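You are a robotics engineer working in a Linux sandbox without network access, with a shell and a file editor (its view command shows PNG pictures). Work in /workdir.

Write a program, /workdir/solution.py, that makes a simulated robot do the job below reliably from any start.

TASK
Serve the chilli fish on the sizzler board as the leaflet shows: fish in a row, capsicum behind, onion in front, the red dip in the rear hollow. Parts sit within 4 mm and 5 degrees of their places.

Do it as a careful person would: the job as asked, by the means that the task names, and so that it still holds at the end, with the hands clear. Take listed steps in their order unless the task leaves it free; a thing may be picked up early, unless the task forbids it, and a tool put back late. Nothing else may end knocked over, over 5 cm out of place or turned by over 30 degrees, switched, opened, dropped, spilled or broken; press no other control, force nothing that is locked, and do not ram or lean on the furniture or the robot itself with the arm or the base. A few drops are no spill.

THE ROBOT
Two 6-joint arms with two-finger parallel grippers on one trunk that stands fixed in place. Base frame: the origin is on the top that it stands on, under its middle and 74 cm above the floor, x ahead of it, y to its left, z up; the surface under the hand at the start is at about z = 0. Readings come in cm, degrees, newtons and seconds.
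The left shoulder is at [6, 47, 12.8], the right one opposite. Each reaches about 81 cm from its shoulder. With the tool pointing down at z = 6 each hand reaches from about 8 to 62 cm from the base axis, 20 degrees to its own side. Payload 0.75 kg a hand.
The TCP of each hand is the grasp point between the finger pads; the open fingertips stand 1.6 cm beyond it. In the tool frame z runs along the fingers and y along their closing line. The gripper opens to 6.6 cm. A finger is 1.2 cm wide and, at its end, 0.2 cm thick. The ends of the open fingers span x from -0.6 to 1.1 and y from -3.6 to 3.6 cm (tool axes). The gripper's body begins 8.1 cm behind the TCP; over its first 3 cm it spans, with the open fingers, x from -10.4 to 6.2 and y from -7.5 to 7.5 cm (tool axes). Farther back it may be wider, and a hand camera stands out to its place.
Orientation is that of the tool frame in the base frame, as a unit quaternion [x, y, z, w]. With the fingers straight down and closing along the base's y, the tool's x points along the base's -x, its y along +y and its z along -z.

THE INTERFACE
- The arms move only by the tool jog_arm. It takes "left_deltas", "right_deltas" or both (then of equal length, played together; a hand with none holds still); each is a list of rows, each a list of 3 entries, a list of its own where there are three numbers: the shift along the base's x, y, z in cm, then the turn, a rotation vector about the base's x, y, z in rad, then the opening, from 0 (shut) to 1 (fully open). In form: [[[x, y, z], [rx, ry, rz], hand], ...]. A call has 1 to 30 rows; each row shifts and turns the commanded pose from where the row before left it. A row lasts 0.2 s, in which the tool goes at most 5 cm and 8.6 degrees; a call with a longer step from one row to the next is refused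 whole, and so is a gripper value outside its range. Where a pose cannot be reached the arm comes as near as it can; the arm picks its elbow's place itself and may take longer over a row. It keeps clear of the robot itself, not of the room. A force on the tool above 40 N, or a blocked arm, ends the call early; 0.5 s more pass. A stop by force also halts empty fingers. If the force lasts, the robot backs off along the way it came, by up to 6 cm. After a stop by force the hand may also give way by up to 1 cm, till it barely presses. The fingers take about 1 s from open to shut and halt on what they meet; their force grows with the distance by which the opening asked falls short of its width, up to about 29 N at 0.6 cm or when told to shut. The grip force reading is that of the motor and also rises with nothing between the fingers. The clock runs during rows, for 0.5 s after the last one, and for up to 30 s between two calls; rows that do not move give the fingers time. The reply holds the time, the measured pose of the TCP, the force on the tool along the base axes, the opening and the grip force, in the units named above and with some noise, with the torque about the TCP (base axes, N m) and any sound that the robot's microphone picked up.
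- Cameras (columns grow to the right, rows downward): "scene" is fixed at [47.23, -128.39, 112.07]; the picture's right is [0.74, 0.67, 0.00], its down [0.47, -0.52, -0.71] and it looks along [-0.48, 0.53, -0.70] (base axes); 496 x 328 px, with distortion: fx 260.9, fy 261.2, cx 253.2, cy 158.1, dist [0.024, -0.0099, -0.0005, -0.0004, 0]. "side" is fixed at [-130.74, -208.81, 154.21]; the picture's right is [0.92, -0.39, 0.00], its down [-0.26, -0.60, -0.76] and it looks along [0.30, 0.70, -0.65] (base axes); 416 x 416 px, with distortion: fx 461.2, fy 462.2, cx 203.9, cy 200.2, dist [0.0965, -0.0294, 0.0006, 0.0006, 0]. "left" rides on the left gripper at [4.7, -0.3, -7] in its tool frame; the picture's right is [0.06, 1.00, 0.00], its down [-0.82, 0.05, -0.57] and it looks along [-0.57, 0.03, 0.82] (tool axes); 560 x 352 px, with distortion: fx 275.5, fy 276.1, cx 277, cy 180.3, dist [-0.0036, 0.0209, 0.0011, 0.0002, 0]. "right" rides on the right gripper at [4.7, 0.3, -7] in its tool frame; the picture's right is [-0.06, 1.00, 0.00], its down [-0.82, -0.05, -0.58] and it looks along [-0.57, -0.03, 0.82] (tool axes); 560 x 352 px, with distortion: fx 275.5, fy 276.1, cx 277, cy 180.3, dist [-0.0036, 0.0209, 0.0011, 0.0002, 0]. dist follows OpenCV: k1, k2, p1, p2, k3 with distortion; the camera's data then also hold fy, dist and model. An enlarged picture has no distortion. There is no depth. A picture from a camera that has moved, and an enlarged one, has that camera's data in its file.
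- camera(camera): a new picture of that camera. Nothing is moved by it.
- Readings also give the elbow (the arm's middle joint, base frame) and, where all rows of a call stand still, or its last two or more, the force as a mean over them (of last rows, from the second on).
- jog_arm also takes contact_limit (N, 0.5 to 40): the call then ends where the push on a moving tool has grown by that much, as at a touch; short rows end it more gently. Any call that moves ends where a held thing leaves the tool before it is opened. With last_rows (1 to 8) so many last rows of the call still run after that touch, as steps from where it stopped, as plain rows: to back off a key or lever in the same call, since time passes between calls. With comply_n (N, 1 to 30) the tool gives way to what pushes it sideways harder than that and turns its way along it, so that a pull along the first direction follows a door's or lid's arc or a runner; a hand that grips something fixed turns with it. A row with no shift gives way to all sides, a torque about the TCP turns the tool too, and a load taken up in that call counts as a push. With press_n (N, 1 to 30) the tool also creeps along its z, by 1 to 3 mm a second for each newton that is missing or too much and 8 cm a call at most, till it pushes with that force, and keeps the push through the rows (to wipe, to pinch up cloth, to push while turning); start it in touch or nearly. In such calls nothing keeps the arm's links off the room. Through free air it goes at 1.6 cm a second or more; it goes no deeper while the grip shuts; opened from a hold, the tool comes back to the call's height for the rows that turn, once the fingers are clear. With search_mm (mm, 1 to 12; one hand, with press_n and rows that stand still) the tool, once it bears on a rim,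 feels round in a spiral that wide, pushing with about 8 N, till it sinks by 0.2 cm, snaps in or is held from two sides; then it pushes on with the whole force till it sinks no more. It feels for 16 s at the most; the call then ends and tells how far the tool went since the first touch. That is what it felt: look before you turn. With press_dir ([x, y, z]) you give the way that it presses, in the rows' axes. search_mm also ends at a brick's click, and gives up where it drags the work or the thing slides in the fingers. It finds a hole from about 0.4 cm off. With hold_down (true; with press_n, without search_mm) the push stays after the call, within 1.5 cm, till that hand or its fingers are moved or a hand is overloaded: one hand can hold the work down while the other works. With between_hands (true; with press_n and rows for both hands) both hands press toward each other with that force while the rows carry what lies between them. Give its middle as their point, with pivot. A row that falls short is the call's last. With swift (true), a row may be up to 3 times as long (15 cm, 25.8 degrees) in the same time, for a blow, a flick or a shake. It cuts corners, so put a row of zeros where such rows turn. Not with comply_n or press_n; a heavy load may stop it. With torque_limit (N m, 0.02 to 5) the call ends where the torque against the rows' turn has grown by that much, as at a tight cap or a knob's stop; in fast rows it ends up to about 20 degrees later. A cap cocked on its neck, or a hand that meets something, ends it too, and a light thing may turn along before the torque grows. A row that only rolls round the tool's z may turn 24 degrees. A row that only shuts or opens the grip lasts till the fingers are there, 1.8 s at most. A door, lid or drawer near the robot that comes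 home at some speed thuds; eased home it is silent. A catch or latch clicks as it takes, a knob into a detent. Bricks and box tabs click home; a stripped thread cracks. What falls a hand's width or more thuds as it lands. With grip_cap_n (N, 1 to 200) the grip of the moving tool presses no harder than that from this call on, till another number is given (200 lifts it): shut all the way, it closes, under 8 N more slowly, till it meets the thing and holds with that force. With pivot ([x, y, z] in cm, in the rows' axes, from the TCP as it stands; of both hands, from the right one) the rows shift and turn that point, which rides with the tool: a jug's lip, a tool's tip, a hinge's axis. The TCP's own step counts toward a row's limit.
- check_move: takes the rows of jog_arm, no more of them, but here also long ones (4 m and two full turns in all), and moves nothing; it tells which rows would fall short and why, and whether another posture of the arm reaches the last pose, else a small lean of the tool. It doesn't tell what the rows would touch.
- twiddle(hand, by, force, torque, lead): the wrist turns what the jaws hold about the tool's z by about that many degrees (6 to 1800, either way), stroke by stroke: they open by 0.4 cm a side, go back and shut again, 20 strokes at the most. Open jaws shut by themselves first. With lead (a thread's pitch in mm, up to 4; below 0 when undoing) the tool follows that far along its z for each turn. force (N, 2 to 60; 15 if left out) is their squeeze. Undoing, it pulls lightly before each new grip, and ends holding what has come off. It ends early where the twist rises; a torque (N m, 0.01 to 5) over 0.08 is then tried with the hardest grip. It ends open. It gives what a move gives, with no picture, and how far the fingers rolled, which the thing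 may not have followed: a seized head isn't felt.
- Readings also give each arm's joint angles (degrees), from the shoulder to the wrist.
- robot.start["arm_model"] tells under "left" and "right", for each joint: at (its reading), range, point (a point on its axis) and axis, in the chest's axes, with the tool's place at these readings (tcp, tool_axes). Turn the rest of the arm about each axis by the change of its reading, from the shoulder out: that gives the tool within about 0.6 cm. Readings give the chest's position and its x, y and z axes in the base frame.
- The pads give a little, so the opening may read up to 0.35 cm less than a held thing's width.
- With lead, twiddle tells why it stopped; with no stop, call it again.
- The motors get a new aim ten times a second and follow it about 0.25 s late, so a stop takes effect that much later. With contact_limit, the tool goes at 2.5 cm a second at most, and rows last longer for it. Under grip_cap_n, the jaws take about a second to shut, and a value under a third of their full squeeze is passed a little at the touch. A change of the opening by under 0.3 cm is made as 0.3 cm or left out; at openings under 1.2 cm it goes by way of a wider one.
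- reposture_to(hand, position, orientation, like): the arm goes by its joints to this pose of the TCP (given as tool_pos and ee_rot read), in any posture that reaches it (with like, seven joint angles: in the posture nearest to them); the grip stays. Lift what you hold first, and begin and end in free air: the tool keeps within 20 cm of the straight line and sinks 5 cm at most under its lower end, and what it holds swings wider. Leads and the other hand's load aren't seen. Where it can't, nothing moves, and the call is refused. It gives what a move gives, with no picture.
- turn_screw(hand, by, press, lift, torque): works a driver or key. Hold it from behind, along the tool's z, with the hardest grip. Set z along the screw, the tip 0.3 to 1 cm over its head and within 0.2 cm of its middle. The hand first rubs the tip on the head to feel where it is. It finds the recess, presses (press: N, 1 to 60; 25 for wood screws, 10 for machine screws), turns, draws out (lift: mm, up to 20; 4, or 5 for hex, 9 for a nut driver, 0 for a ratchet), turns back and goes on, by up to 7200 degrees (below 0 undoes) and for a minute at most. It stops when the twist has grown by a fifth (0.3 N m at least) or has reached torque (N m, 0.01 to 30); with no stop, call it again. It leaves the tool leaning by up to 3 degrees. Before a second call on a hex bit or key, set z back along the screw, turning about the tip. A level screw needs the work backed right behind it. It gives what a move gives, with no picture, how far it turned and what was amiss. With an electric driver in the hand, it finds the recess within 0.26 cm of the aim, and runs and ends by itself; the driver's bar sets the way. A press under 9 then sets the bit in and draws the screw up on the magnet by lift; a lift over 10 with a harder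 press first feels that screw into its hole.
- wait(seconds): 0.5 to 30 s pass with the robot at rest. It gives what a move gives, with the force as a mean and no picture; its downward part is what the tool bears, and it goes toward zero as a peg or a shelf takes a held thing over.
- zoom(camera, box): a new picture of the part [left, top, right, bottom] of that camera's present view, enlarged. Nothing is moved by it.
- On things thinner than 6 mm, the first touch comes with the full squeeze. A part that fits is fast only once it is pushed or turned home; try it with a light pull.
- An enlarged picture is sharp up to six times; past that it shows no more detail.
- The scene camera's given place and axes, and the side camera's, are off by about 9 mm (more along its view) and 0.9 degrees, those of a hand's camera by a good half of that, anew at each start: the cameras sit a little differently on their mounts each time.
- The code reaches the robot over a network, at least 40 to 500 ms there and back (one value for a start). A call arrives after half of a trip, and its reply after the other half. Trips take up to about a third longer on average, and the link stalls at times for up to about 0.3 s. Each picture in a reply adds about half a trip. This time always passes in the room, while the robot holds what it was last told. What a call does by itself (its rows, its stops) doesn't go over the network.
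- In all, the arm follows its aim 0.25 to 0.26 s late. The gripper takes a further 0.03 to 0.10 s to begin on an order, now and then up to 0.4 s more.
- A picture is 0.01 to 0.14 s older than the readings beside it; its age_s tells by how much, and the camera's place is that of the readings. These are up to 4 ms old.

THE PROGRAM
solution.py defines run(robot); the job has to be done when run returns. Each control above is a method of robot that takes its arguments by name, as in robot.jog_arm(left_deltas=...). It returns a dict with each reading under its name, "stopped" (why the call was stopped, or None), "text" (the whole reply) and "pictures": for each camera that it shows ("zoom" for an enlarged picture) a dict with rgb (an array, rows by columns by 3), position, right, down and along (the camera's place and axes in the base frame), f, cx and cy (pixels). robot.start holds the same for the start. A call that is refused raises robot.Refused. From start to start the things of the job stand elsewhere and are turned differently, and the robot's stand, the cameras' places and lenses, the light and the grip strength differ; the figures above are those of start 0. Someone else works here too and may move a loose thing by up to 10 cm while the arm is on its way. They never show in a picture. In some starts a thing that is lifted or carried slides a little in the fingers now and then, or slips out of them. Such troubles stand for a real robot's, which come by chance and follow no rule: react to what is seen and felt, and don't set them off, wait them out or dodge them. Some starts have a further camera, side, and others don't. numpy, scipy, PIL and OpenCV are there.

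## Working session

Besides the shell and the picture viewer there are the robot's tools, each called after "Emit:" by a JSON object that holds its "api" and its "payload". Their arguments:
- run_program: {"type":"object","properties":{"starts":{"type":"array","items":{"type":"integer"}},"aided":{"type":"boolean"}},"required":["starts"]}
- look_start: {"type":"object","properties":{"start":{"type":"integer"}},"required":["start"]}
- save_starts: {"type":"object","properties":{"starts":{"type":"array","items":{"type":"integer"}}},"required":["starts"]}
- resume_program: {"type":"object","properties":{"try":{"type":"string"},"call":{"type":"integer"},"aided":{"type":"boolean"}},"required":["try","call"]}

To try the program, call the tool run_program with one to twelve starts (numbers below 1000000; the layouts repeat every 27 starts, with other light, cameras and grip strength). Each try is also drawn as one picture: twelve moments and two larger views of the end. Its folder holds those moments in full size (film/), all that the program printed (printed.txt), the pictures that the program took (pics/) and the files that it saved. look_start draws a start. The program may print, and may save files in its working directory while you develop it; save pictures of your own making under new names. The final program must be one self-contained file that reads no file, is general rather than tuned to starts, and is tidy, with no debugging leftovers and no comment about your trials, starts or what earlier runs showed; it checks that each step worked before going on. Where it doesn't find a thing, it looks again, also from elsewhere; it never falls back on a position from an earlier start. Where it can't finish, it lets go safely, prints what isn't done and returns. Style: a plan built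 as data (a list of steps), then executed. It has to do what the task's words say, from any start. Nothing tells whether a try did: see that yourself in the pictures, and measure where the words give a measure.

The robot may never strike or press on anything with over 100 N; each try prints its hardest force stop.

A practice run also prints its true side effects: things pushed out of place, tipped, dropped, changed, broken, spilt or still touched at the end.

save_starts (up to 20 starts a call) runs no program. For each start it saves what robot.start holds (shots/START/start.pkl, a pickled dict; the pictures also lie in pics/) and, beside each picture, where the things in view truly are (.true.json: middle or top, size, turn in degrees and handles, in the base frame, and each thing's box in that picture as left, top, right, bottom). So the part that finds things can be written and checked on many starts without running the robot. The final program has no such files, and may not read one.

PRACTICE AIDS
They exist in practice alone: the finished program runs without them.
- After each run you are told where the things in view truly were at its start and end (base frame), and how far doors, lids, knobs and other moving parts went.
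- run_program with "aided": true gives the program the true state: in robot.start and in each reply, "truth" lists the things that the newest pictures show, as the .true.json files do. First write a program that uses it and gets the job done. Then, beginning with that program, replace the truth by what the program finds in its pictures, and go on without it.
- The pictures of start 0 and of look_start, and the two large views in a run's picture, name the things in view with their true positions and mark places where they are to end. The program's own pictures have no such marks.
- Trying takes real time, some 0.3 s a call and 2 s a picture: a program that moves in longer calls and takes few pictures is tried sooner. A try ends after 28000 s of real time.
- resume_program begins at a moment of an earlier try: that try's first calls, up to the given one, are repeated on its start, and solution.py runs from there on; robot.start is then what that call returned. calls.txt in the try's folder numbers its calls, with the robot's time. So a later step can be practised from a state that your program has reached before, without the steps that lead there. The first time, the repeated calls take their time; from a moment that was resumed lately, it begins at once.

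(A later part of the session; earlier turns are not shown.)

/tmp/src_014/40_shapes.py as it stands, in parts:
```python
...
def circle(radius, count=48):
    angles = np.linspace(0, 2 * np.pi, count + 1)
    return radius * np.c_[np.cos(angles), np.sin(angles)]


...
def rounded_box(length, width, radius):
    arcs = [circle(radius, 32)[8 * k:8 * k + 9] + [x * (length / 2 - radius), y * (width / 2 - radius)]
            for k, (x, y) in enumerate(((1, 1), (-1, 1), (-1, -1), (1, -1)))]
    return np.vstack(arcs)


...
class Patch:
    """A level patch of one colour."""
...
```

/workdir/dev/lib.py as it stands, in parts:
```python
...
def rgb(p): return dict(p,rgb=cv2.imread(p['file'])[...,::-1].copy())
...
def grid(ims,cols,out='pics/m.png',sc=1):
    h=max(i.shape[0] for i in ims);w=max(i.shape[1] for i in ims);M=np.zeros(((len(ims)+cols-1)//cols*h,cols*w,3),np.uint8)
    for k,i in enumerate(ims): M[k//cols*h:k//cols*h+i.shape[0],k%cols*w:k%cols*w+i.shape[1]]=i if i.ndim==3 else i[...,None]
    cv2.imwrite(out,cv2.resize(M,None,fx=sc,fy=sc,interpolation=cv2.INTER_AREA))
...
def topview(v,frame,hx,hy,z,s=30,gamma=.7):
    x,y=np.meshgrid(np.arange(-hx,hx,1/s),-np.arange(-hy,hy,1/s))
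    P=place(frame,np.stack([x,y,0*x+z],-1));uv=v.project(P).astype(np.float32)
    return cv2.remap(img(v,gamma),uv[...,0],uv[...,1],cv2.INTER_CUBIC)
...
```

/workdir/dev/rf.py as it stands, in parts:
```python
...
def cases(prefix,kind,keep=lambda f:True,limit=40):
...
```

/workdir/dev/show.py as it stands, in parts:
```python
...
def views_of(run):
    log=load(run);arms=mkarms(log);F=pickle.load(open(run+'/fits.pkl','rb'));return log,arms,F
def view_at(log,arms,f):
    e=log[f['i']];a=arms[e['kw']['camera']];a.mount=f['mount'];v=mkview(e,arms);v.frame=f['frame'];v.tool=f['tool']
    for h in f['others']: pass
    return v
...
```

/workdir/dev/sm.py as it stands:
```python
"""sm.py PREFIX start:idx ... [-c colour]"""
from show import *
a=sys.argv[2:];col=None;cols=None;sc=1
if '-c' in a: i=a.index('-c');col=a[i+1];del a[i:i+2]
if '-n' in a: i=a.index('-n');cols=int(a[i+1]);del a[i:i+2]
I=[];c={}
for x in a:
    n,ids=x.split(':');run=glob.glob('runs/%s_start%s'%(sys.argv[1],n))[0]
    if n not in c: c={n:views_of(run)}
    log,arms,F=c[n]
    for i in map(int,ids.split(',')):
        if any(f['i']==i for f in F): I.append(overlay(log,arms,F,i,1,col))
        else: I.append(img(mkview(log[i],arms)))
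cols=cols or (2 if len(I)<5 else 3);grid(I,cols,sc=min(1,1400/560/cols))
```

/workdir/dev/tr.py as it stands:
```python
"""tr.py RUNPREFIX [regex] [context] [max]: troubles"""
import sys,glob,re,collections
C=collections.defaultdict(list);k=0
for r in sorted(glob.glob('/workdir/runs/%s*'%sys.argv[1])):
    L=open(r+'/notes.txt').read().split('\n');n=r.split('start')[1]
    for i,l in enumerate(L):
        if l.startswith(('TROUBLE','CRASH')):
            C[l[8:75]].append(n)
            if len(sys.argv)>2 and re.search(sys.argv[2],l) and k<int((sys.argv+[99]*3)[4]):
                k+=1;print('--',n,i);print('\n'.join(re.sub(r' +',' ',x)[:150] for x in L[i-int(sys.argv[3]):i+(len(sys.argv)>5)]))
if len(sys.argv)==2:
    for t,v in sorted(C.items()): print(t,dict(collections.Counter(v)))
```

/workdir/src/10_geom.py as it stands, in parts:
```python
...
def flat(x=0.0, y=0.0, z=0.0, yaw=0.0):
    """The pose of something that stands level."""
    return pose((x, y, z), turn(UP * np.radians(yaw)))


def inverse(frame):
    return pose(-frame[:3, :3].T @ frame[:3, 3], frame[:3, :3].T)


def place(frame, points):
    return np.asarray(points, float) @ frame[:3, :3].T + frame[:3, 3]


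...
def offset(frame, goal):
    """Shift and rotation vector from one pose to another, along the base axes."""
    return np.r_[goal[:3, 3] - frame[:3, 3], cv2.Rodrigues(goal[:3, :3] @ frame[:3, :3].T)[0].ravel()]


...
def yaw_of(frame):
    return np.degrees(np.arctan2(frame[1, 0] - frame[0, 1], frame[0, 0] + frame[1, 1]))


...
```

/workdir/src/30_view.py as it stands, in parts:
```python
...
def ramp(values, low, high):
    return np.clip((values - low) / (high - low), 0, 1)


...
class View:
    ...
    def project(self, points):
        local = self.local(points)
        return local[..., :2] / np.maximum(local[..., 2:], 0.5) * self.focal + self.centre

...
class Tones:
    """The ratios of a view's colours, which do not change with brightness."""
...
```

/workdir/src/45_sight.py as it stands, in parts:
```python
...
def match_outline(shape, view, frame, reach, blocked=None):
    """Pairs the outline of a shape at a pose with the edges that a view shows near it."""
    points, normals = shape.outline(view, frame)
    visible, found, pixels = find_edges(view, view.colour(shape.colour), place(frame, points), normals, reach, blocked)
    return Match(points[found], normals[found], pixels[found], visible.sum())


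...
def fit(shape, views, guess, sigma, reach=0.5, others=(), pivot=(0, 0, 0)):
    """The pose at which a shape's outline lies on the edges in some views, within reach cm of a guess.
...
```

```bash
cd /workdir; python3 dev/tr.py 017; ls runs | tail -8; ls runs/017_start9; for r in runs/017*; do echo $r; grep FINAL $r/notes.txt; done; cat dev/show.py | head -60
```

```text
capsicum the capsicum is not where it was {'1': 1, '25': 1, '8': 2}
capsicum the fingers did not close on the capsicum as they should {'1': 1, '16': 1}
capsicum the right arm was stopped (stopped in row 3 (right hand):  {'8': 1}
capsicum the right hand does not get where it should {'8': 1}
chilli dip the left hand does not get where it should {'25': 1}
dish the dish is not where it was {'8': 1}
dish the fingers do not get down beside the dish {'16': 1, '8': 1}
dish the left hand does not get where it should {'7': 1}
dish the right hand does not get where it should {'8': 1}
fish the fingers did not close on the fish as they should {'8': 1}
fish the fish does not lie in the fingers as it should {'8': 1}
fish the fish is not where it was {'1': 16, '16': 1}
fish the left arm was stopped (stopped in row 1 (left hand): the he {'8': 1}
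fish the right arm was stopped (stopped in row 3 (right hand): the  {'8': 1, '9': 1}
fish the right arm was stopped (stopped in row 5 (right hand): the  {'1': 1}
fish the right arm was stopped (stopped in row 6 (right hand): the  {'8': 1}
fish the right hand does not get where it should {'8': 1}
fish there is no room for the fingers at the fish {'8': 1}
lime the left hand does not get where it should {'16': 1, '7': 1, '8': 1}
lime the lime is not where it was {'7': 2, '9': 1}
onion a pose is out of the right arm's reach {'7': 1}
onion the board is not where it was {'16': 1}
onion the fingers do not get down beside the onion {'16': 2}
onion the onion is not where it was {'8': 3}
onion the right arm was stopped (stopped in row 3 (right hand): the {'8': 1}
onion the right hand does not get where it should {'7': 1}
onion there is no way to bring the onion to its place {'8': 4}
soy dip the left hand does not get where it should {'8': 1}
spoon no spoon is to be seen {'1': 7, '8': 9}
spoon the left hand does not get where it should {'1': 1, '16': 1, '25': 2, '7': 1, '8': 1}
spoon the spoon is not where it was {'1': 8, '16': 7, '25': 10, '7': 7, '8': 6, '9': 4}
spoon there is no way to bring the spoon to its place {'9': 4}
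016_start8
016_start9
017_start1
017_start16
017_start25
017_start7
017_start8
017_start9
calls.txt
film
film.png
fits.pkl
log.pkl
notes.txt
pics
printed.txt
solution.py
runs/017_start1
FINAL di(-0.2 -0.2 0.0|0|0) fi(0.1 0.0 0.1|0|0) fi(-0.0 -0.0 0.1|-2|0) fi(0.1 0.1 0.1|1|0) fi(-0.1 0.0 0.1|1|0) fi(-0.0 0.2 -0.9|178|74) ca(-0.0 0.0 0.1|0|0) ca(-0.0 -0.2 0.1|-1|0) on(0.1 0.0 0.1|1|0) on(-0.1 -0.0 0.1|-1|0) so(0.0 -0.0 0.0|0|0) ch(-0.0 -0.1 0.0|0|0) sp(-0.1 -0.2 0.0|0|0) li(0.1 -0.0 0.0|0|0) t=4576 moves 30
runs/017_start16
FINAL di(-0.0 -0.0 0.0|1|0) fi(0.1 -0.1 0.1|-2|0) fi(0.1 0.2 0.1|0|0) fi(0.0 0.0 0.1|-1|0) fi(0.1 -0.1 0.1|-1|0) fi(0.1 -0.1 0.1|0|0) ca(0.1 -0.1 0.1|-2|0) ca(-0.0 -0.0 0.1|-2|0) on(-0.0 0.1 0.1|1|0) on(0.1 -0.0 0.1|-1|0) so(-0.1 -0.0 0.0|0|0) ch(0.1 -0.2 0.0|0|0) sp(0.1 0.1 0.0|0|0) li(-0.0 0.0 0.0|0|0) t=2910 moves 31
runs/017_start25
FINAL di(0.0 -0.0 0.0|0|0) fi(0.3 0.0 0.1|0|0) fi(0.0 0.2 0.1|-2|0) fi(0.1 0.1 0.1|0|0) fi(0.1 0.1 0.1|0|0) fi(0.0 0.3 0.1|1|0) ca(0.2 -0.1 0.1|-1|0) ca(0.2 0.0 0.1|-2|0) on(0.0 0.2 0.1|-2|0) on(-0.1 -0.1 0.1|-1|0) so(-0.1 -0.0 0.0|0|0) ch(0.0 -0.1 0.0|0|0) sp(-0.0 0.4 0.0|-1|0) li(0.1 0.1 0.0|0|0) t=2744 moves 32
runs/017_start7
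FINAL di(0.0 0.0 0.0|1|0) fi(0.2 0.1 0.1|0|0) fi(-0.0 0.1 0.1|0|0) fi(-0.0 0.1 0.1|-1|0) fi(0.1 -0.0 0.1|-1|0) fi(-0.1 0.0 0.1|0|0) ca(-0.1 0.1 0.1|0|0) ca(-0.1 -0.1 0.1|-3|0) on(0.1 0.0 0.1|-1|0) on(-0.1 -0.0 0.1|0|0) so(-0.1 -0.0 0.0|0|0) ch(0.1 0.1 0.0|0|0) sp(0.6 0.4 0.0|-2|0) li(-0.1 0.2 0.0|0|0) t=3474 moves 30
runs/017_start8
FINAL di(-0.1 0.1 0.0|0|0) fi(-0.1 -0.2 0.1|0|0) fi(-0.0 0.1 0.1|0|0) fi(0.0 -0.1 0.1|0|0) fi(-0.1 -0.1 0.1|-1|0) fi(-0.1 0.1 0.1|1|0) ca(-0.1 -0.2 0.1|2|0) ca(-0.0 -0.1 0.1|-1|0) on(0.0 -0.1 0.1|0|0) on(-0.1 0.1 0.1|0|0) so(-0.2 -0.1 0.0|0|0) ch(0.1 -0.1 0.0|0|0) sp(0.1 0.0 0.0|-1|0) li(-0.1 0.2 0.0|0|0) t=5301 moves 47
runs/017_start9
FINAL di(-0.1 0.0 0.0|1|0) fi(-0.0 0.2 0.1|-1|0) fi(-0.1 0.1 0.1|-2|0) fi(-0.1 0.3 0.1|-1|0) fi(-0.2 0.2 0.1|-2|0) fi(-0.4 -0.0 -0.0|-2|1) ca(0.1 -0.0 0.1|0|0) ca(0.0 -0.1 0.1|-2|0) on(0.2 0.1 0.1|-2|0) on(0.0 0.2 0.1|0|0) so(0.2 0.2 0.0|0|0) ch(-0.0 0.1 0.0|0|0) spfar li(0.3 0.1 0.0|0|0) t=2673 moves 28
from lib import *
def views_of(run):
    log=load(run);arms=mkarms(log);F=pickle.load(open(run+'/fits.pkl','rb'));return log,arms,F
def view_at(log,arms,f):
    e=log[f['i']];a=arms[e['kw']['camera']];a.mount=f['mount'];v=mkview(e,arms);v.frame=f['frame'];v.tool=f['tool']
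    for h in f['others']: pass
    return v
def shape_of(f):
    sh=KINDS[f['kind']].shape
    if f.get('trace'): t=Trace.__new__(Trace);t.points,t.normals=f['trace'];t.colour=sh.colour;return t
    return sh
def overlay(log,arms,F,i,k=1,col=None):
    fs=[f for f in F if f['i']==i];v=view_at(log,arms,fs[0])
    im=img(v) if col is None else cv2.cvtColor(np.uint8(np.clip(v.colour(col),0,1)*255),cv2.COLOR_GRAY2BGR)
    im=cv2.resize(im,None,fx=k,fy=k,interpolation=cv2.INTER_CUBIC)
    for f in fs:
        v.frame=f['frame'];sh=shape_of(f);fr=f['found'][0];P,N=sh.outline(v,fr)
        mask=np.zeros(v.hidden.shape,np.uint8)
        for h in f['others']: cv2.fillConvexPoly(mask,np.int32(np.clip(h,-20000,20000)),1)
        m=match_outline(sh,v,fr,4,np.maximum(v.hidden,cv2.dilate(mask,np.ones((5,5),np.uint8))))
        dots(im,v.project(place(fr,P)),(255,80,0),k);dots(im,m.pixels,(0,255,0),k)
    cv2.putText(im,str(i),(5,18),0,.6,(255,255,255),2);return im
if __name__=='__main__':
    run=sorted(glob.glob('runs/*'+sys.argv[1]))[-1];log,arms,F=views_of(run)
    I=[int(x) for x in sys.argv[2:]];grid([overlay(log,arms,F,i) for i in I],2 if len(I)>1 else 1)
```

View /workdir/start0/pics/000_scene.png

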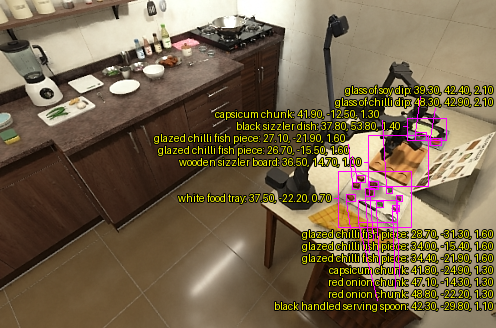

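```bash
cd /workdir; for n in 25 7 9; do echo == $n; grep -n -i "spoon" runs/017_start$n/notes.txt | cut -c1-150 | sed -n '1,200p' | grep -v "find spoon" | head -24; done; cat dev/lib.py
```

```text
== 25
840:   watch spoon 0.89 50 0.06 [ 41.57 -23.8    0.36] 179.5 TRUE-est [-0.02  0.26  0.03] yaw -0.2 tilt 0 pic 925
841:CHECK spoon 0 47.00 90.8 t=1585 far
844:   watch spoon 0.74 52 0.04 [ 41.44 -23.66   0.24] -179.6 TRUE-est [0.11 0.12 0.15] yaw -1.1 tilt 0 pic 927
846:   watch spoon 0.93 52 0.03 [ 41.55 -23.6    0.28] 179.8 TRUE-est [-0.    0.07  0.11] yaw -0.5 tilt 0 pic 931
848:   watch spoon 0.92 52 0.03 [ 41.59 -23.73   0.36] 179.9 TRUE-est [-0.04  0.19  0.03] yaw -0.7 tilt 0 pic 933
863:   watch spoon 0.66 50 0.05 [ 27.07 -15.83   0.31] 90.1 TRUE-est [ 0.18 -0.02  0.08] yaw -0.8 tilt 0 pic 949
864:CHECK spoon 1 37.15 179.8 t=1585 far
867:   watch spoon 0.00 48 0.60 [ 27.08 -15.83   0.4 ] 90.1 TRUE-est [ 5.98  0.5  -0.01] yaw -5.8 tilt 0 pic 953
868:TROUBLE spoon the spoon is not where it was
899:   watch spoon 0.63 43 0.06 [ 35.67 -15.23   0.33] 82.7 TRUE-est [0.13 0.2  0.06] yaw 1.6 tilt 0 pic 983
900:CHECK spoon 0 37.28 172.4 t=1668 far
903:   watch spoon 0.86 44 0.16 [ 35.79 -14.48   0.19] 84.2 TRUE-est [ 0.   -0.56  0.2 ] yaw 0.1 tilt 0 pic 986
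905:   watch spoon 0.95 39 0.16 [ 35.79 -15.78   0.19] 83.9 TRUE-est [0.   0.75 0.2 ] yaw 0.4 tilt 0 pic 989
907:   watch spoon 0.95 43 0.17 [ 35.83 -15.47   0.33] 84.0 TRUE-est [-0.04  0.44  0.06] yaw 0.3 tilt 0 pic 991
926:   watch spoon 0.82 50 0.05 [28.46 20.95  1.34] -89.5 TRUE-est [0.05 0.01 0.05] yaw -0.2 tilt 0 pic 1012
929:   watch spoon 0.62 50 0.05 [28.21 20.9   1.35] -88.4 TRUE-est [0.31 0.05 0.04] yaw -1.3 tilt 0 pic 1015
930:CHECK spoon 1 0.44 1.3 t=1762 (0.4 0.2 0.0|0|0)
934:   watch spoon 0.48 53 0.11 [28.55 21.15  1.32] -89.6 TRUE-est [-0.04 -0.2   0.07] yaw -0.0 tilt 0 pic 1017
937:   watch spoon 0.55 52 0.04 [28.48 20.67  1.19] -89.6 TRUE-est [0.03 0.29 0.2 ] yaw -0.1 tilt 0 pic 1020
940:   watch spoon 0.48 52 0.19 [28.47 21.19  1.27] -89.6 TRUE-est [ 0.05 -0.23  0.12] yaw -0.0 tilt 0 pic 1022
953:   watch spoon 0.79 51 0.05 [28.59 21.41  1.35] -90.3 TRUE-est [ 0.13 -0.05  0.04] yaw -0.4 tilt 0 pic 1038
956:   watch spoon 0.52 50 0.05 [28.37 21.34  1.38] -89.0 TRUE-est [0.36 0.01 0.01] yaw -1.7 tilt 0 pic 1041
957:TROUBLE spoon the spoon is not where it was
987:   watch spoon 0.43 53 0.09 [15.71 52.02  0.01] -89.9 TRUE-est [ 13.02 -30.69   1.38] yaw -0.7 tilt 0 pic 1069
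== 7
737:   watch spoon 0.90 50 0.06 [ 42.21 -43.19   0.36] -180.0 TRUE-est [-0.15  0.13  0.03] yaw -0.3 tilt 0 pic 876
738:CHECK spoon 0 48.87 87.7 t=1624 far
741:   watch spoon 0.85 27 0.05 [ 42.12 -43.05   0.33] -179.7 TRUE-est [-0.06 -0.01  0.06] yaw -0.5 tilt 0 pic 878
743:   watch spoon 0.90 29 0.07 [ 42.21 -43.08   0.26] -180.0 TRUE-est [-0.15  0.02  0.13] yaw -0.3 tilt 0 pic 881
745:   watch spoon 0.85 29 0.07 [ 42.19 -43.05   0.26] 179.9 TRUE-est [-0.13 -0.01  0.13] yaw -0.1 tilt 0 pic 884
764:   watch spoon 0.68 48 0.05 [28.09  3.66  1.36] -92.2 TRUE-est [0.25 0.03 0.03] yaw -1.0 tilt 0 pic 899
765:CHECK spoon 1 0.22 0.0 t=1728 (-0.0 0.0 0.0|-1|0)
769:   watch spoon 0.54 53 0.05 [28.29  3.82  1.3 ] -92.4 TRUE-est [ 0.05 -0.13  0.09] yaw -0.8 tilt 0 pic 901
772:   watch spoon 0.46 55 0.11 [28.22  2.99  1.39] -92.5 TRUE-est [0.12 0.7  0.  ] yaw -0.8 tilt 0 pic 905
775:   watch spoon 0.37 55 0.21 [28.23  2.64  1.34] -93.7 TRUE-est [0.11 1.05 0.05] yaw 0.5 tilt 0 pic 908
776:TROUBLE spoon the spoon is not where it was
834:   watch spoon 0.38 46 0.10 [ 9.19 36.61 -0.01] 45.8 TRUE-est [ 19.18 -32.9    1.4 ] yaw -138.9 tilt 0 pic 967
835:TROUBLE spoon the spoon is not where it was
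894:   watch spoon 0.42 53 0.09 [15.88 43.82 -0.01] -135.1 TRUE-est [ 12.5 -40.1   1.4] yaw 42.1 tilt 0 pic 1022
895:TROUBLE spoon the spoon is not where it was
954:   watch spoon 0.34 43 0.09 [ 8.96 36.7  -0.02] 44.5 TRUE-est [ 19.42 -32.99   1.41] yaw -137.6 tilt 0 pic 1079
955:TROUBLE spoon the spoon is not where it was
1011:SURVEY, missing ['spoon']
1328:   watch spoon 0.47 54 0.14 [15.93 44.04 -0.01] -135.3 TRUE-est [ 12.85 -40.93   1.4 ] yaw 41.3 tilt 0 pic 1447
1329:TROUBLE spoon the spoon is not where it was
1388:   watch spoon 0.00 41 0.60 [ 8.44 37.34  0.  ] 44.5 TRUE-est [ 20.33 -34.22   1.39] yaw -138.6 tilt 0 pic 1504
1389:TROUBLE spoon the spoon is not where it was
1447:TROUBLE spoon the left hand does not get where it should
1505:   watch spoon 0.41 53 0.07 [15.99 43.94 -0.  ] -134.8 TRUE-est [ 12.79 -40.83   1.39] yaw 40.7 tilt 0 pic 1616
== 9
806:   watch spoon 0.89 50 0.05 [ 47.35 -43.83  -0.02] 179.2 TRUE-est [0.15 0.06 0.01] yaw -0.5 tilt 0 pic 963
807:CHECK spoon 0 55.60 95.5 t=1837 far
808:TROUBLE spoon there is no way to bring the spoon to its place
839:   watch spoon 0.49 48 0.07 [ 47.41 -44.08  -0.02] 176.5 TRUE-est [0.08 0.32 0.01] yaw 2.2 tilt 0 pic 991
840:TROUBLE spoon the spoon is not where it was
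871:   watch spoon 0.57 51 0.09 [ 47.57 -43.9    0.  ] 177.4 TRUE-est [-0.04  0.14 -0.01] yaw 1.3 tilt 0 pic 1019
872:CHECK spoon 0 55.74 97.3 t=1992 far
873:TROUBLE spoon there is no way to bring the spoon to its place
904:   watch spoon 0.82 50 0.05 [ 47.32 -43.7   -0.03] 179.2 TRUE-est [ 0.18 -0.07  0.02] yaw -0.5 tilt 0 pic 1049
905:CHECK spoon 0 55.46 95.5 t=2054 far
906:TROUBLE spoon there is no way to bring the spoon to its place
1015:   watch spoon 0.29 49 0.10 [ 47.22 -43.5   -0.01] -174.4 TRUE-est [ 0.3  -0.25 -0.  ] yaw -6.9 tilt 0 pic 1147
1016:TROUBLE spoon the spoon is not where it was
1047:   watch spoon 0.91 50 0.05 [ 47.38 -43.72  -0.03] 179.6 TRUE-est [ 0.15 -0.03  0.02] yaw -0.9 tilt 0 pic 1177
1048:CHECK spoon 0 55.51 95.1 t=2320 far
1049:TROUBLE spoon there is no way to bring the spoon to its place
1080:   watch spoon 0.48 50 0.08 [ 47.54 -43.86  -0.02] 177.1 TRUE-est [-0.06  0.09  0.01] yaw 1.5 tilt 0 pic 1205
1081:TROUBLE spoon the spoon is not where it was
1112:   watch spoon 0.42 52 0.07 [ 47.31 -43.99  -0.03] 177.9 TRUE-est [0.2  0.22 0.02] yaw 0.8 tilt 0 pic 1233
1113:TROUBLE spoon the spoon is not where it was
import glob,pickle,json,sys,time
for f in sorted(glob.glob('/workdir/src/[1-8]*.py')): exec(compile(open(f).read(),f,'exec'))
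np.set_printoptions(precision=2,suppress=True,linewidth=170)
from an import load
class Fake:
    def __init__(s,start): s.start=start
def rgb(p): return dict(p,rgb=cv2.imread(p['file'])[...,::-1].copy())
def mkview(e,arms,h=None):
    h=h or e['kw']['camera'];a=arms[h];a.read(e.get('state',e['out']));P=e['out']['pictures'];v=View(rgb(P.get('zoom') or P[h]),a);v.file=(P.get('zoom') or P[h])['file'];v.tag=e['tag'];return v
def mkarms(log):
    r=Fake(log[0]['out']);return {h:Arm(r,h) for h in('left','right')}
def img(v,gamma=.8): return (255*(np.clip(v.pixels[...,::-1],0,255)/255)**gamma).astype(np.uint8).copy()
def grid(ims,cols,out='pics/m.png',sc=1):
    h=max(i.shape[0] for i in ims);w=max(i.shape[1] for i in ims);M=np.zeros(((len(ims)+cols-1)//cols*h,cols*w,3),np.uint8)
    for k,i in enumerate(ims): M[k//cols*h:k//cols*h+i.shape[0],k%cols*w:k%cols*w+i.shape[1]]=i if i.ndim==3 else i[...,None]
    cv2.imwrite(out,cv2.resize(M,None,fx=sc,fy=sc,interpolation=cv2.INTER_AREA))
def dots(im,uv,c=(0,255,0),k=1):
    for p in uv:
        if abs(p).max()<5000: cv2.circle(im,(int(round((p[0]+.5)*k-.5)),int(round((p[1]+.5)*k-.5))),1 if k>1 else 0,c,-1)
def recal(run):
    """arms calibrated offline + all views (cached calibration)"""
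    import os
    log=load(run);arms=mkarms(log)
    E=[e for e in log[1:] if e['call'] in('camera','zoom') and e['kw']['camera'] in arms]
    V=[mkview(e,arms) for e in E]
    f=run+'/cal.pkl'
    if not os.path.exists(f):
        C=[v for v in V if v.tag in('survey','calib',None)]
        for a in arms.values(): calibrate_mount(a,[v for v in C if v.arm is a][:6])
        for v in C: v.update()
        b,sc=Overhead(C,'wood',2).find(36.6,22,range(-120,-59,3),1)[0]
        b,sh=calibrate_joints(C,b)
        pickle.dump(({h:(a.mount,a.bias) for h,a in arms.items()},b),open(f,'wb'))
    c,b=pickle.load(open(f,'rb'))
    for h,a in arms.items(): a.mount,a.bias=c[h]
    for v,e in zip(V,E): v.update();v.e=e
    return log,arms,V,b
def topview(v,frame,hx,hy,z,s=30,gamma=.7):
    x,y=np.meshgrid(np.arange(-hx,hx,1/s),-np.arange(-hy,hy,1/s))
    P=place(frame,np.stack([x,y,0*x+z],-1));uv=v.project(P).astype(np.float32)
    return cv2.remap(img(v,gamma),uv[...,0],uv[...,1],cv2.INTER_CUBIC)
def tpose(t,foot=False): return flat(*t['centre'][:2],t['foot_top_z'][0] if foot else t['centre'][2],t['yaw'])
def plot(x,Y,w=1300,h=230,lim=None):
    Y=np.array(Y,float).reshape(len(x),-1);im=np.full((h,w,3),255,np.uint8);lo,hi=lim or (Y.min()-1e-3,Y.max()+1e-3);x=np.array(x,float)
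    X=40+(x-x.min())/(np.ptp(x)+1e-9)*(w-50);f=lambda y:h-15-(y-lo)/(hi-lo)*(h-25)
    st=10**np.floor(np.log10((hi-lo)/2.5));st*=1 if (hi-lo)/st<12 else 2
    for t in np.arange(np.ceil(lo/st),hi/st)*st: cv2.line(im,(40,int(f(t))),(w,int(f(t))),(220,220,220));cv2.putText(im,'%g'%round(t,3),(0,int(f(t))+4),0,.35,(0,0,0))
    for t in np.linspace(x.min(),x.max(),12): cv2.putText(im,'%.4g'%t,(int(30+(t-x.min())/(np.ptp(x)+1e-9)*(w-50)),h-2),0,.35,(0,0,0))
    for y,c in zip(Y.T,[(0,0,255),(0,150,0),(255,0,0),(0,150,200),(200,0,200),(0,0,0)]):
        for a,b in zip(X,f(y)): cv2.circle(im,(int(a),int(np.clip(b,-5,h+5))),2,c,-1)
    return im
```

```bash
cd /workdir; python3 dev/sm.py 017 25:925,949,1012,1015,1017,1041 7:899,905 9:991 -n 3 2>&1 | tail -3
```

```text
(no output)
```

View /workdir/pics/m.png

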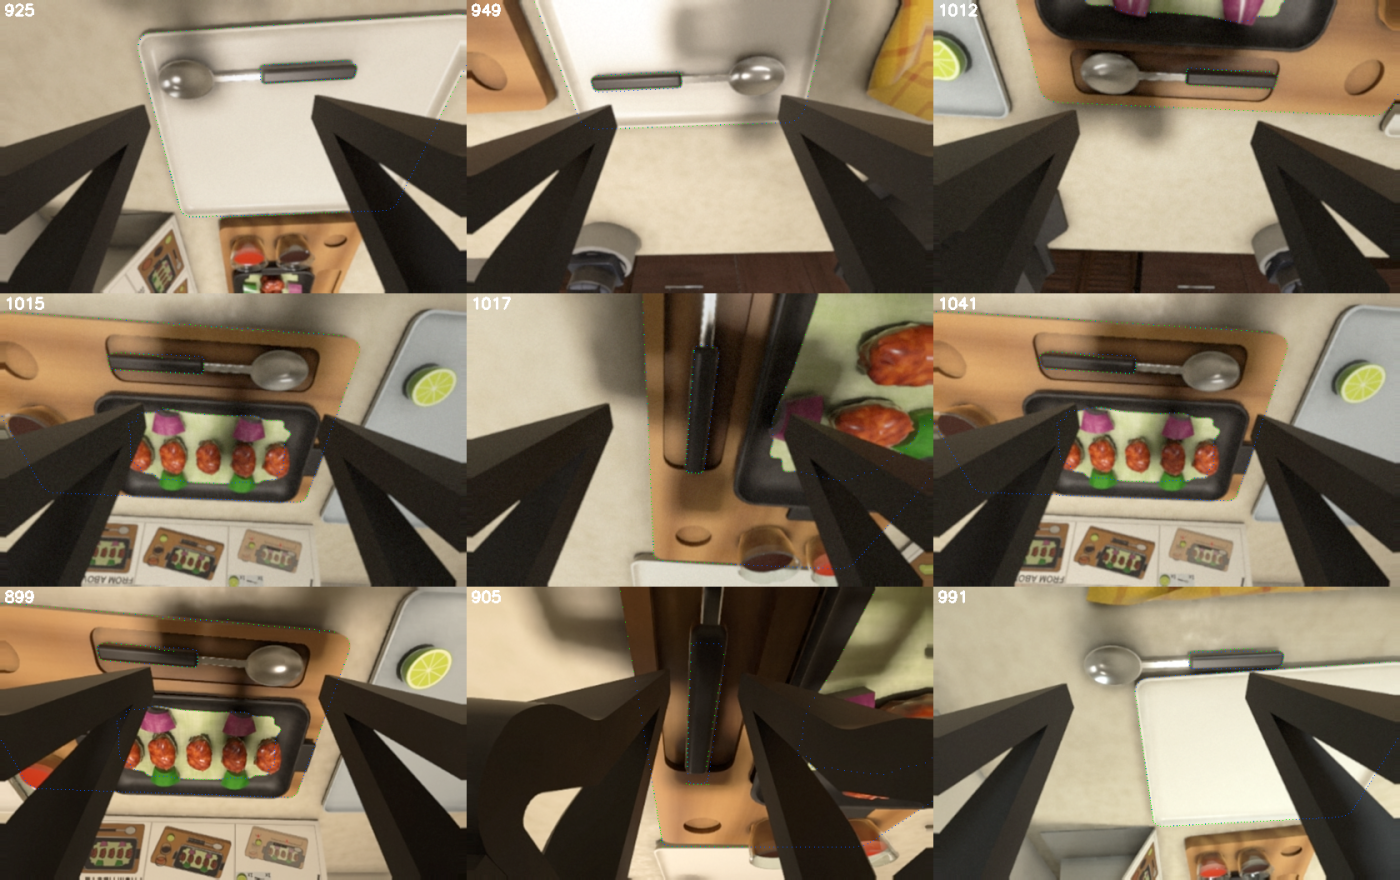

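```bash
cd /workdir; cat > dev/sp1.py <<'EOF'
from rf import *
from scipy.optimize import least_squares
steel=lambda t:-1.2*ramp(t.warm,.35,.95)-.5*np.log(t.rgb[...,0]+8)
C=[]
for n,f,v,T in cases('017','spoon',limit=30):
    v.maps={'steel':np.float32(steel(Tones(v)))}
    C.append((n,f['i'],v,T))
print(len(C))
I=[]
for n,i,v,T in C[::max(1,len(C)//14)][:14]:
    a=topview(v,T,11,3,1.1,30)
    x,y=np.meshgrid(np.arange(-11,11,1/30),-np.arange(-3,3,1/30))
    uv=v.project(place(T,np.stack([x,y,0*x+1.1],-1))).astype(np.float32)
    m=cv2.remap(v.maps['steel'],uv[...,0],uv[...,1],cv2.INTER_CUBIC)
    b=cv2.cvtColor(np.uint8(np.clip((m+3.9)/2.2,0,1)*255),cv2.COLOR_GRAY2BGR)
    cv2.putText(a,'%s:%d'%(n,i),(5,18),0,.6,(255,0,0),2);I+=[a,b]
grid(I[:16],2,sc=.95)
EOF
python3 dev/sp1.py 2>&1 | tail -3
```

```text
61
```

View /workdir/pics/m.png

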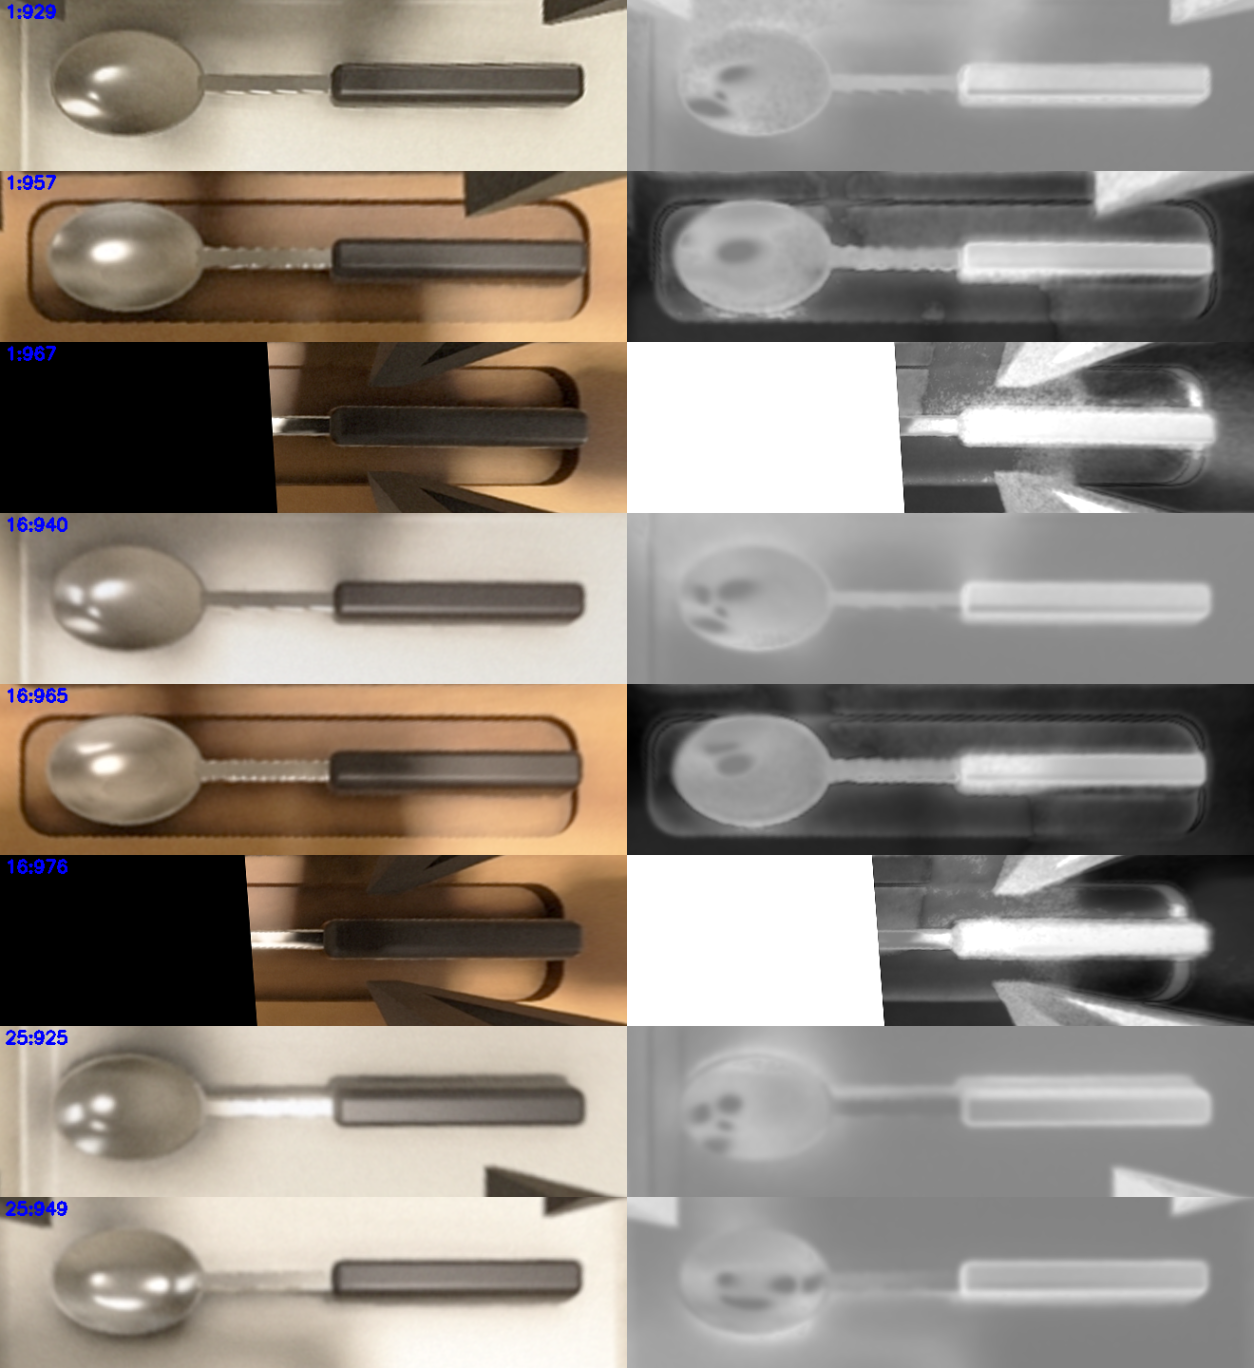

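```bash
cd /workdir; cat > dev/sp2.py <<'EOF'
from rf import *
from scipy.optimize import least_squares
steel=lambda t:-1.2*ramp(t.warm,.35,.95)-.5*np.log(t.rgb[...,0]+8)
C=[]
for n,f,v,T in cases('017','spoon',limit=60):
    if T[2,3]<1: continue
    v.maps={'steel':np.float32(steel(Tones(v)))};v.pixels=None
    C.append((n,f,v,T))
print(len(C))
class Two:
    colour='steel';fringe=0
    def __init__(s,p):
        s.bp=circle(1.,36)[2:-2]*[p[1],p[2]]+[p[0],0]
        s.a=Patch(circle(1.,36)[:-1]*[p[1],p[2]]+[p[0],0],p[3],'steel',.4);s.b=Patch(rounded_box(p[5],p[6],.2)+[p[4],0],p[7],'steel',.4)
    def outline(s,v,fr): return [np.vstack(x) for x in zip(s.a.outline(v,fr),s.b.outline(v,fr))]
p=np.array([-6.7,2.7,1.9,1.1,5.03,8.7,1.3,1.3])
def pts(p,p0,P):
    b=P[:,0]<-2;Q=P.copy()
    Q[b,0]=(P[b,0]-p0[0])*p[1]/p0[1]+p[0];Q[b,1]*=p[2]/p0[2];Q[b,2]=p[3]
    Q[~b,0]=(P[~b,0]-p0[4])*p[5]/p0[5]+p[4];Q[~b,1]*=p[6]/p0[6];Q[~b,2]=p[7];return Q
for it in range(3):
    sh=Two(p);M=[];R=[]
    for n,f,v,T in C:
        r=fit(sh,[v],f['guess'],f['sigma'],.7,(),f['pivot']);M.append((match_outline(sh,v,r.frame,4),r.frame))
        d=inverse(T)@r.frame;R.append([r.share,r.count,*d[:3,3],yaw_of(d)])
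    R=np.array(R);print('share/count/err',R.mean(0),R.std(0),R[:,0].min())
    def res(x):
        o=[]
        for k,((m,fr),(n,f,v,T)) in enumerate(zip(M,C)):
            y=x[8+4*k:12+4*k];F=T@flat(*y[:3],y[3])
            o+=[((v.project(place(F,pts(x[:8],p,m.points)))-m.pixels)*m.normals).sum(1),y/[.08,.08,.06,.5]]
        return np.concatenate(o)
    s=least_squares(res,np.r_[p,np.zeros(4*len(C))],loss='cauchy',max_nfev=12);p=s.x[:8];print(p)
for (n,f,v,T),r in zip(C,R): print(n,f['i'],r)
EOF
python3 dev/sp2.py 2>&1 | tail -50
```

```text
28
share/count/err [ 0.719 69.321 -0.107 -0.043  0.011  0.052] [ 0.08  17.623  0.156  0.145  0.048  0.518] 0.5965501225799102
[-6.658  2.819  2.012  1.11   4.943  8.728  1.249  1.149]
share/count/err [ 0.818 70.429 -0.017 -0.028  0.033  0.099] [ 0.059 18.592  0.128  0.115  0.035  0.493] 0.6543852160028634
[-6.639  2.79   1.997  1.367  4.891  8.594  1.222  1.313]
share/count/err [ 0.816 69.393 -0.012 -0.032  0.012  0.1  ] [ 0.067 18.561  0.156  0.141  0.033  0.513] 0.6372650900654795
[-6.639  2.813  2.01   1.18   4.918  8.677  1.231  1.212]
1 957 [ 0.831 86.     0.13  -0.12   0.032 -0.294]
1 960 [ 0.878 86.     0.059  0.128  0.014 -0.439]
1 962 [ 0.898 85.     0.108  0.141 -0.049 -0.589]
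1 964 [ 0.732 48.     0.098  0.116  0.034 -0.276]
1 967 [ 0.762 48.     0.127  0.126  0.052 -0.553]
1 969 [ 0.758 48.     0.052  0.071  0.031 -0.093]
1 986 [ 0.874 80.     0.071  0.129  0.    -0.181]
1 989 [ 0.839 86.     0.113 -0.151  0.01   0.06 ]
16 965 [ 0.865 86.     0.061 -0.075 -0.05   0.049]
16 968 [ 0.862 86.     0.008  0.132 -0.062 -0.233]
16 970 [ 0.883 86.     0.031  0.059 -0.041 -0.195]
16 972 [ 0.693 48.    -0.095  0.129  0.03  -0.091]
16 976 [ 0.76  48.    -0.097  0.105  0.038 -0.003]
16 978 [ 0.86  48.    -0.339  0.065  0.052  0.275]
16 993 [ 0.842 86.    -0.039  0.078 -0.02  -0.669]
16 995 [ 0.861 86.    -0.004 -0.18   0.005 -0.404]
25 1012 [ 0.84  86.     0.109  0.019  0.    -0.09 ]
25 1015 [ 0.814 86.     0.133 -0.283 -0.029  0.41 ]
25 1017 [ 0.662 48.    -0.128 -0.186  0.004  1.639]
25 1020 [ 0.637 48.     0.015 -0.155  0.043  0.83 ]
25 1022 [ 0.831 48.    -0.165 -0.096  0.034  0.464]
25 1038 [ 0.802 86.     0.092 -0.     0.046 -0.09 ]
25 1041 [ 0.835 86.     0.113 -0.3    0.036  0.279]
7 899 [ 0.814 84.     0.156 -0.304  0.044  0.687]
7 901 [ 0.882 48.    -0.336 -0.064  0.042  0.643]
7 905 [ 0.876 48.    -0.258 -0.096  0.047  0.574]
7 908 [ 0.86  48.    -0.412 -0.094 -0.013  0.815]
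8 1362 [ 0.805 86.     0.062 -0.097  0.019  0.274]
```

```bash
cd /workdir; cat > dev/sp3.py <<'EOF'
from rf import *
I=[]
for n,ids in (('25',(1012,1015)),('7',(899,)),('1',(960,))):
    log,arms,F=views_of('runs/017_start'+n)
    for i in ids:
        for f in F:
            if f['i']==i: print(n,i,f['kind'],np.array(f['found'][1:]),offset(f['guess'],f['found'][0])*[1,1,1,57,57,57])
        B=[f for f in F if f['i']==i and f['kind']=='board'][0]['guess'];f=[f for f in F if f['i']==i and f['kind']=='spoon'][0]
        v=view_at(log,arms,f);print(' eye',place(inverse(B),v.eye))
        fr=B@flat(0,-4);s=34;a=topview(v,fr,20,9,2.0,s)
        for P,c in((rounded_box(36.6,22,1.3),(255,0,0)),(rounded_box(20,4.4,1)+[-4.8,-7.8],(0,255,0))):
            cv2.polylines(a,[np.int32((P*[1,-1]+[20,5])*s)],True,c,1)
        I.append(a[200:])
grid(I,1,sc=.9)
EOF
python3 dev/sp3.py 2>&1 | tail -50
```

```text
25 1012 dish [ 0.978 20.     0.089] [ 0.176 -0.11   0.022 -0.016 -0.03  -0.13 ]
25 1012 board [ 0.948 94.     0.107] [ 0.013  0.052  0.088 -0.068 -0.032  0.186]
25 1012 spoon [ 0.816 50.     0.05 ] [ 0.123 -0.372 -0.055  0.032  0.128  0.17 ]
 eye [-6.502 -0.897 24.503]
25 1015 dish [ 1.009 41.     0.092] [-0.264 -0.012 -0.052  0.14   0.104 -0.204]
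25 1015 board [ 0.931 87.     0.089] [ 0.045  0.091 -0.048 -0.12   0.277  0.078]
25 1015 spoon [ 0.622 50.     0.052] [-0.256 -0.045 -0.045  0.049 -0.101  1.086]
 eye [ -5.848 -14.504  24.418]
7 899 dish [ 0.993 36.     0.096] [ 0.119 -0.121  0.034 -0.053 -0.056 -0.09 ]
7 899 board [ 0.938 81.     0.086] [-0.044  0.138 -0.014 -0.057  0.192  0.443]
7 899 spoon [ 0.682 48.     0.051] [-0.22  -0.003 -0.039  0.009 -0.127  0.036]
 eye [ -6.225 -14.606  24.012]
1 960 dish [ 0.837 18.     0.1  ] [ 0.136  0.063 -0.02  -0.022  0.02  -0.497]
1 960 board [ 0.959 55.     0.11 ] [-0.008 -0.092  0.158 -0.212 -0.024  0.502]
1 960 spoon [ 0.811 48.     0.049] [ 0.158  0.058 -0.023 -0.062  0.174 -0.942]
 eye [-6.323 -1.109 24.293]
```

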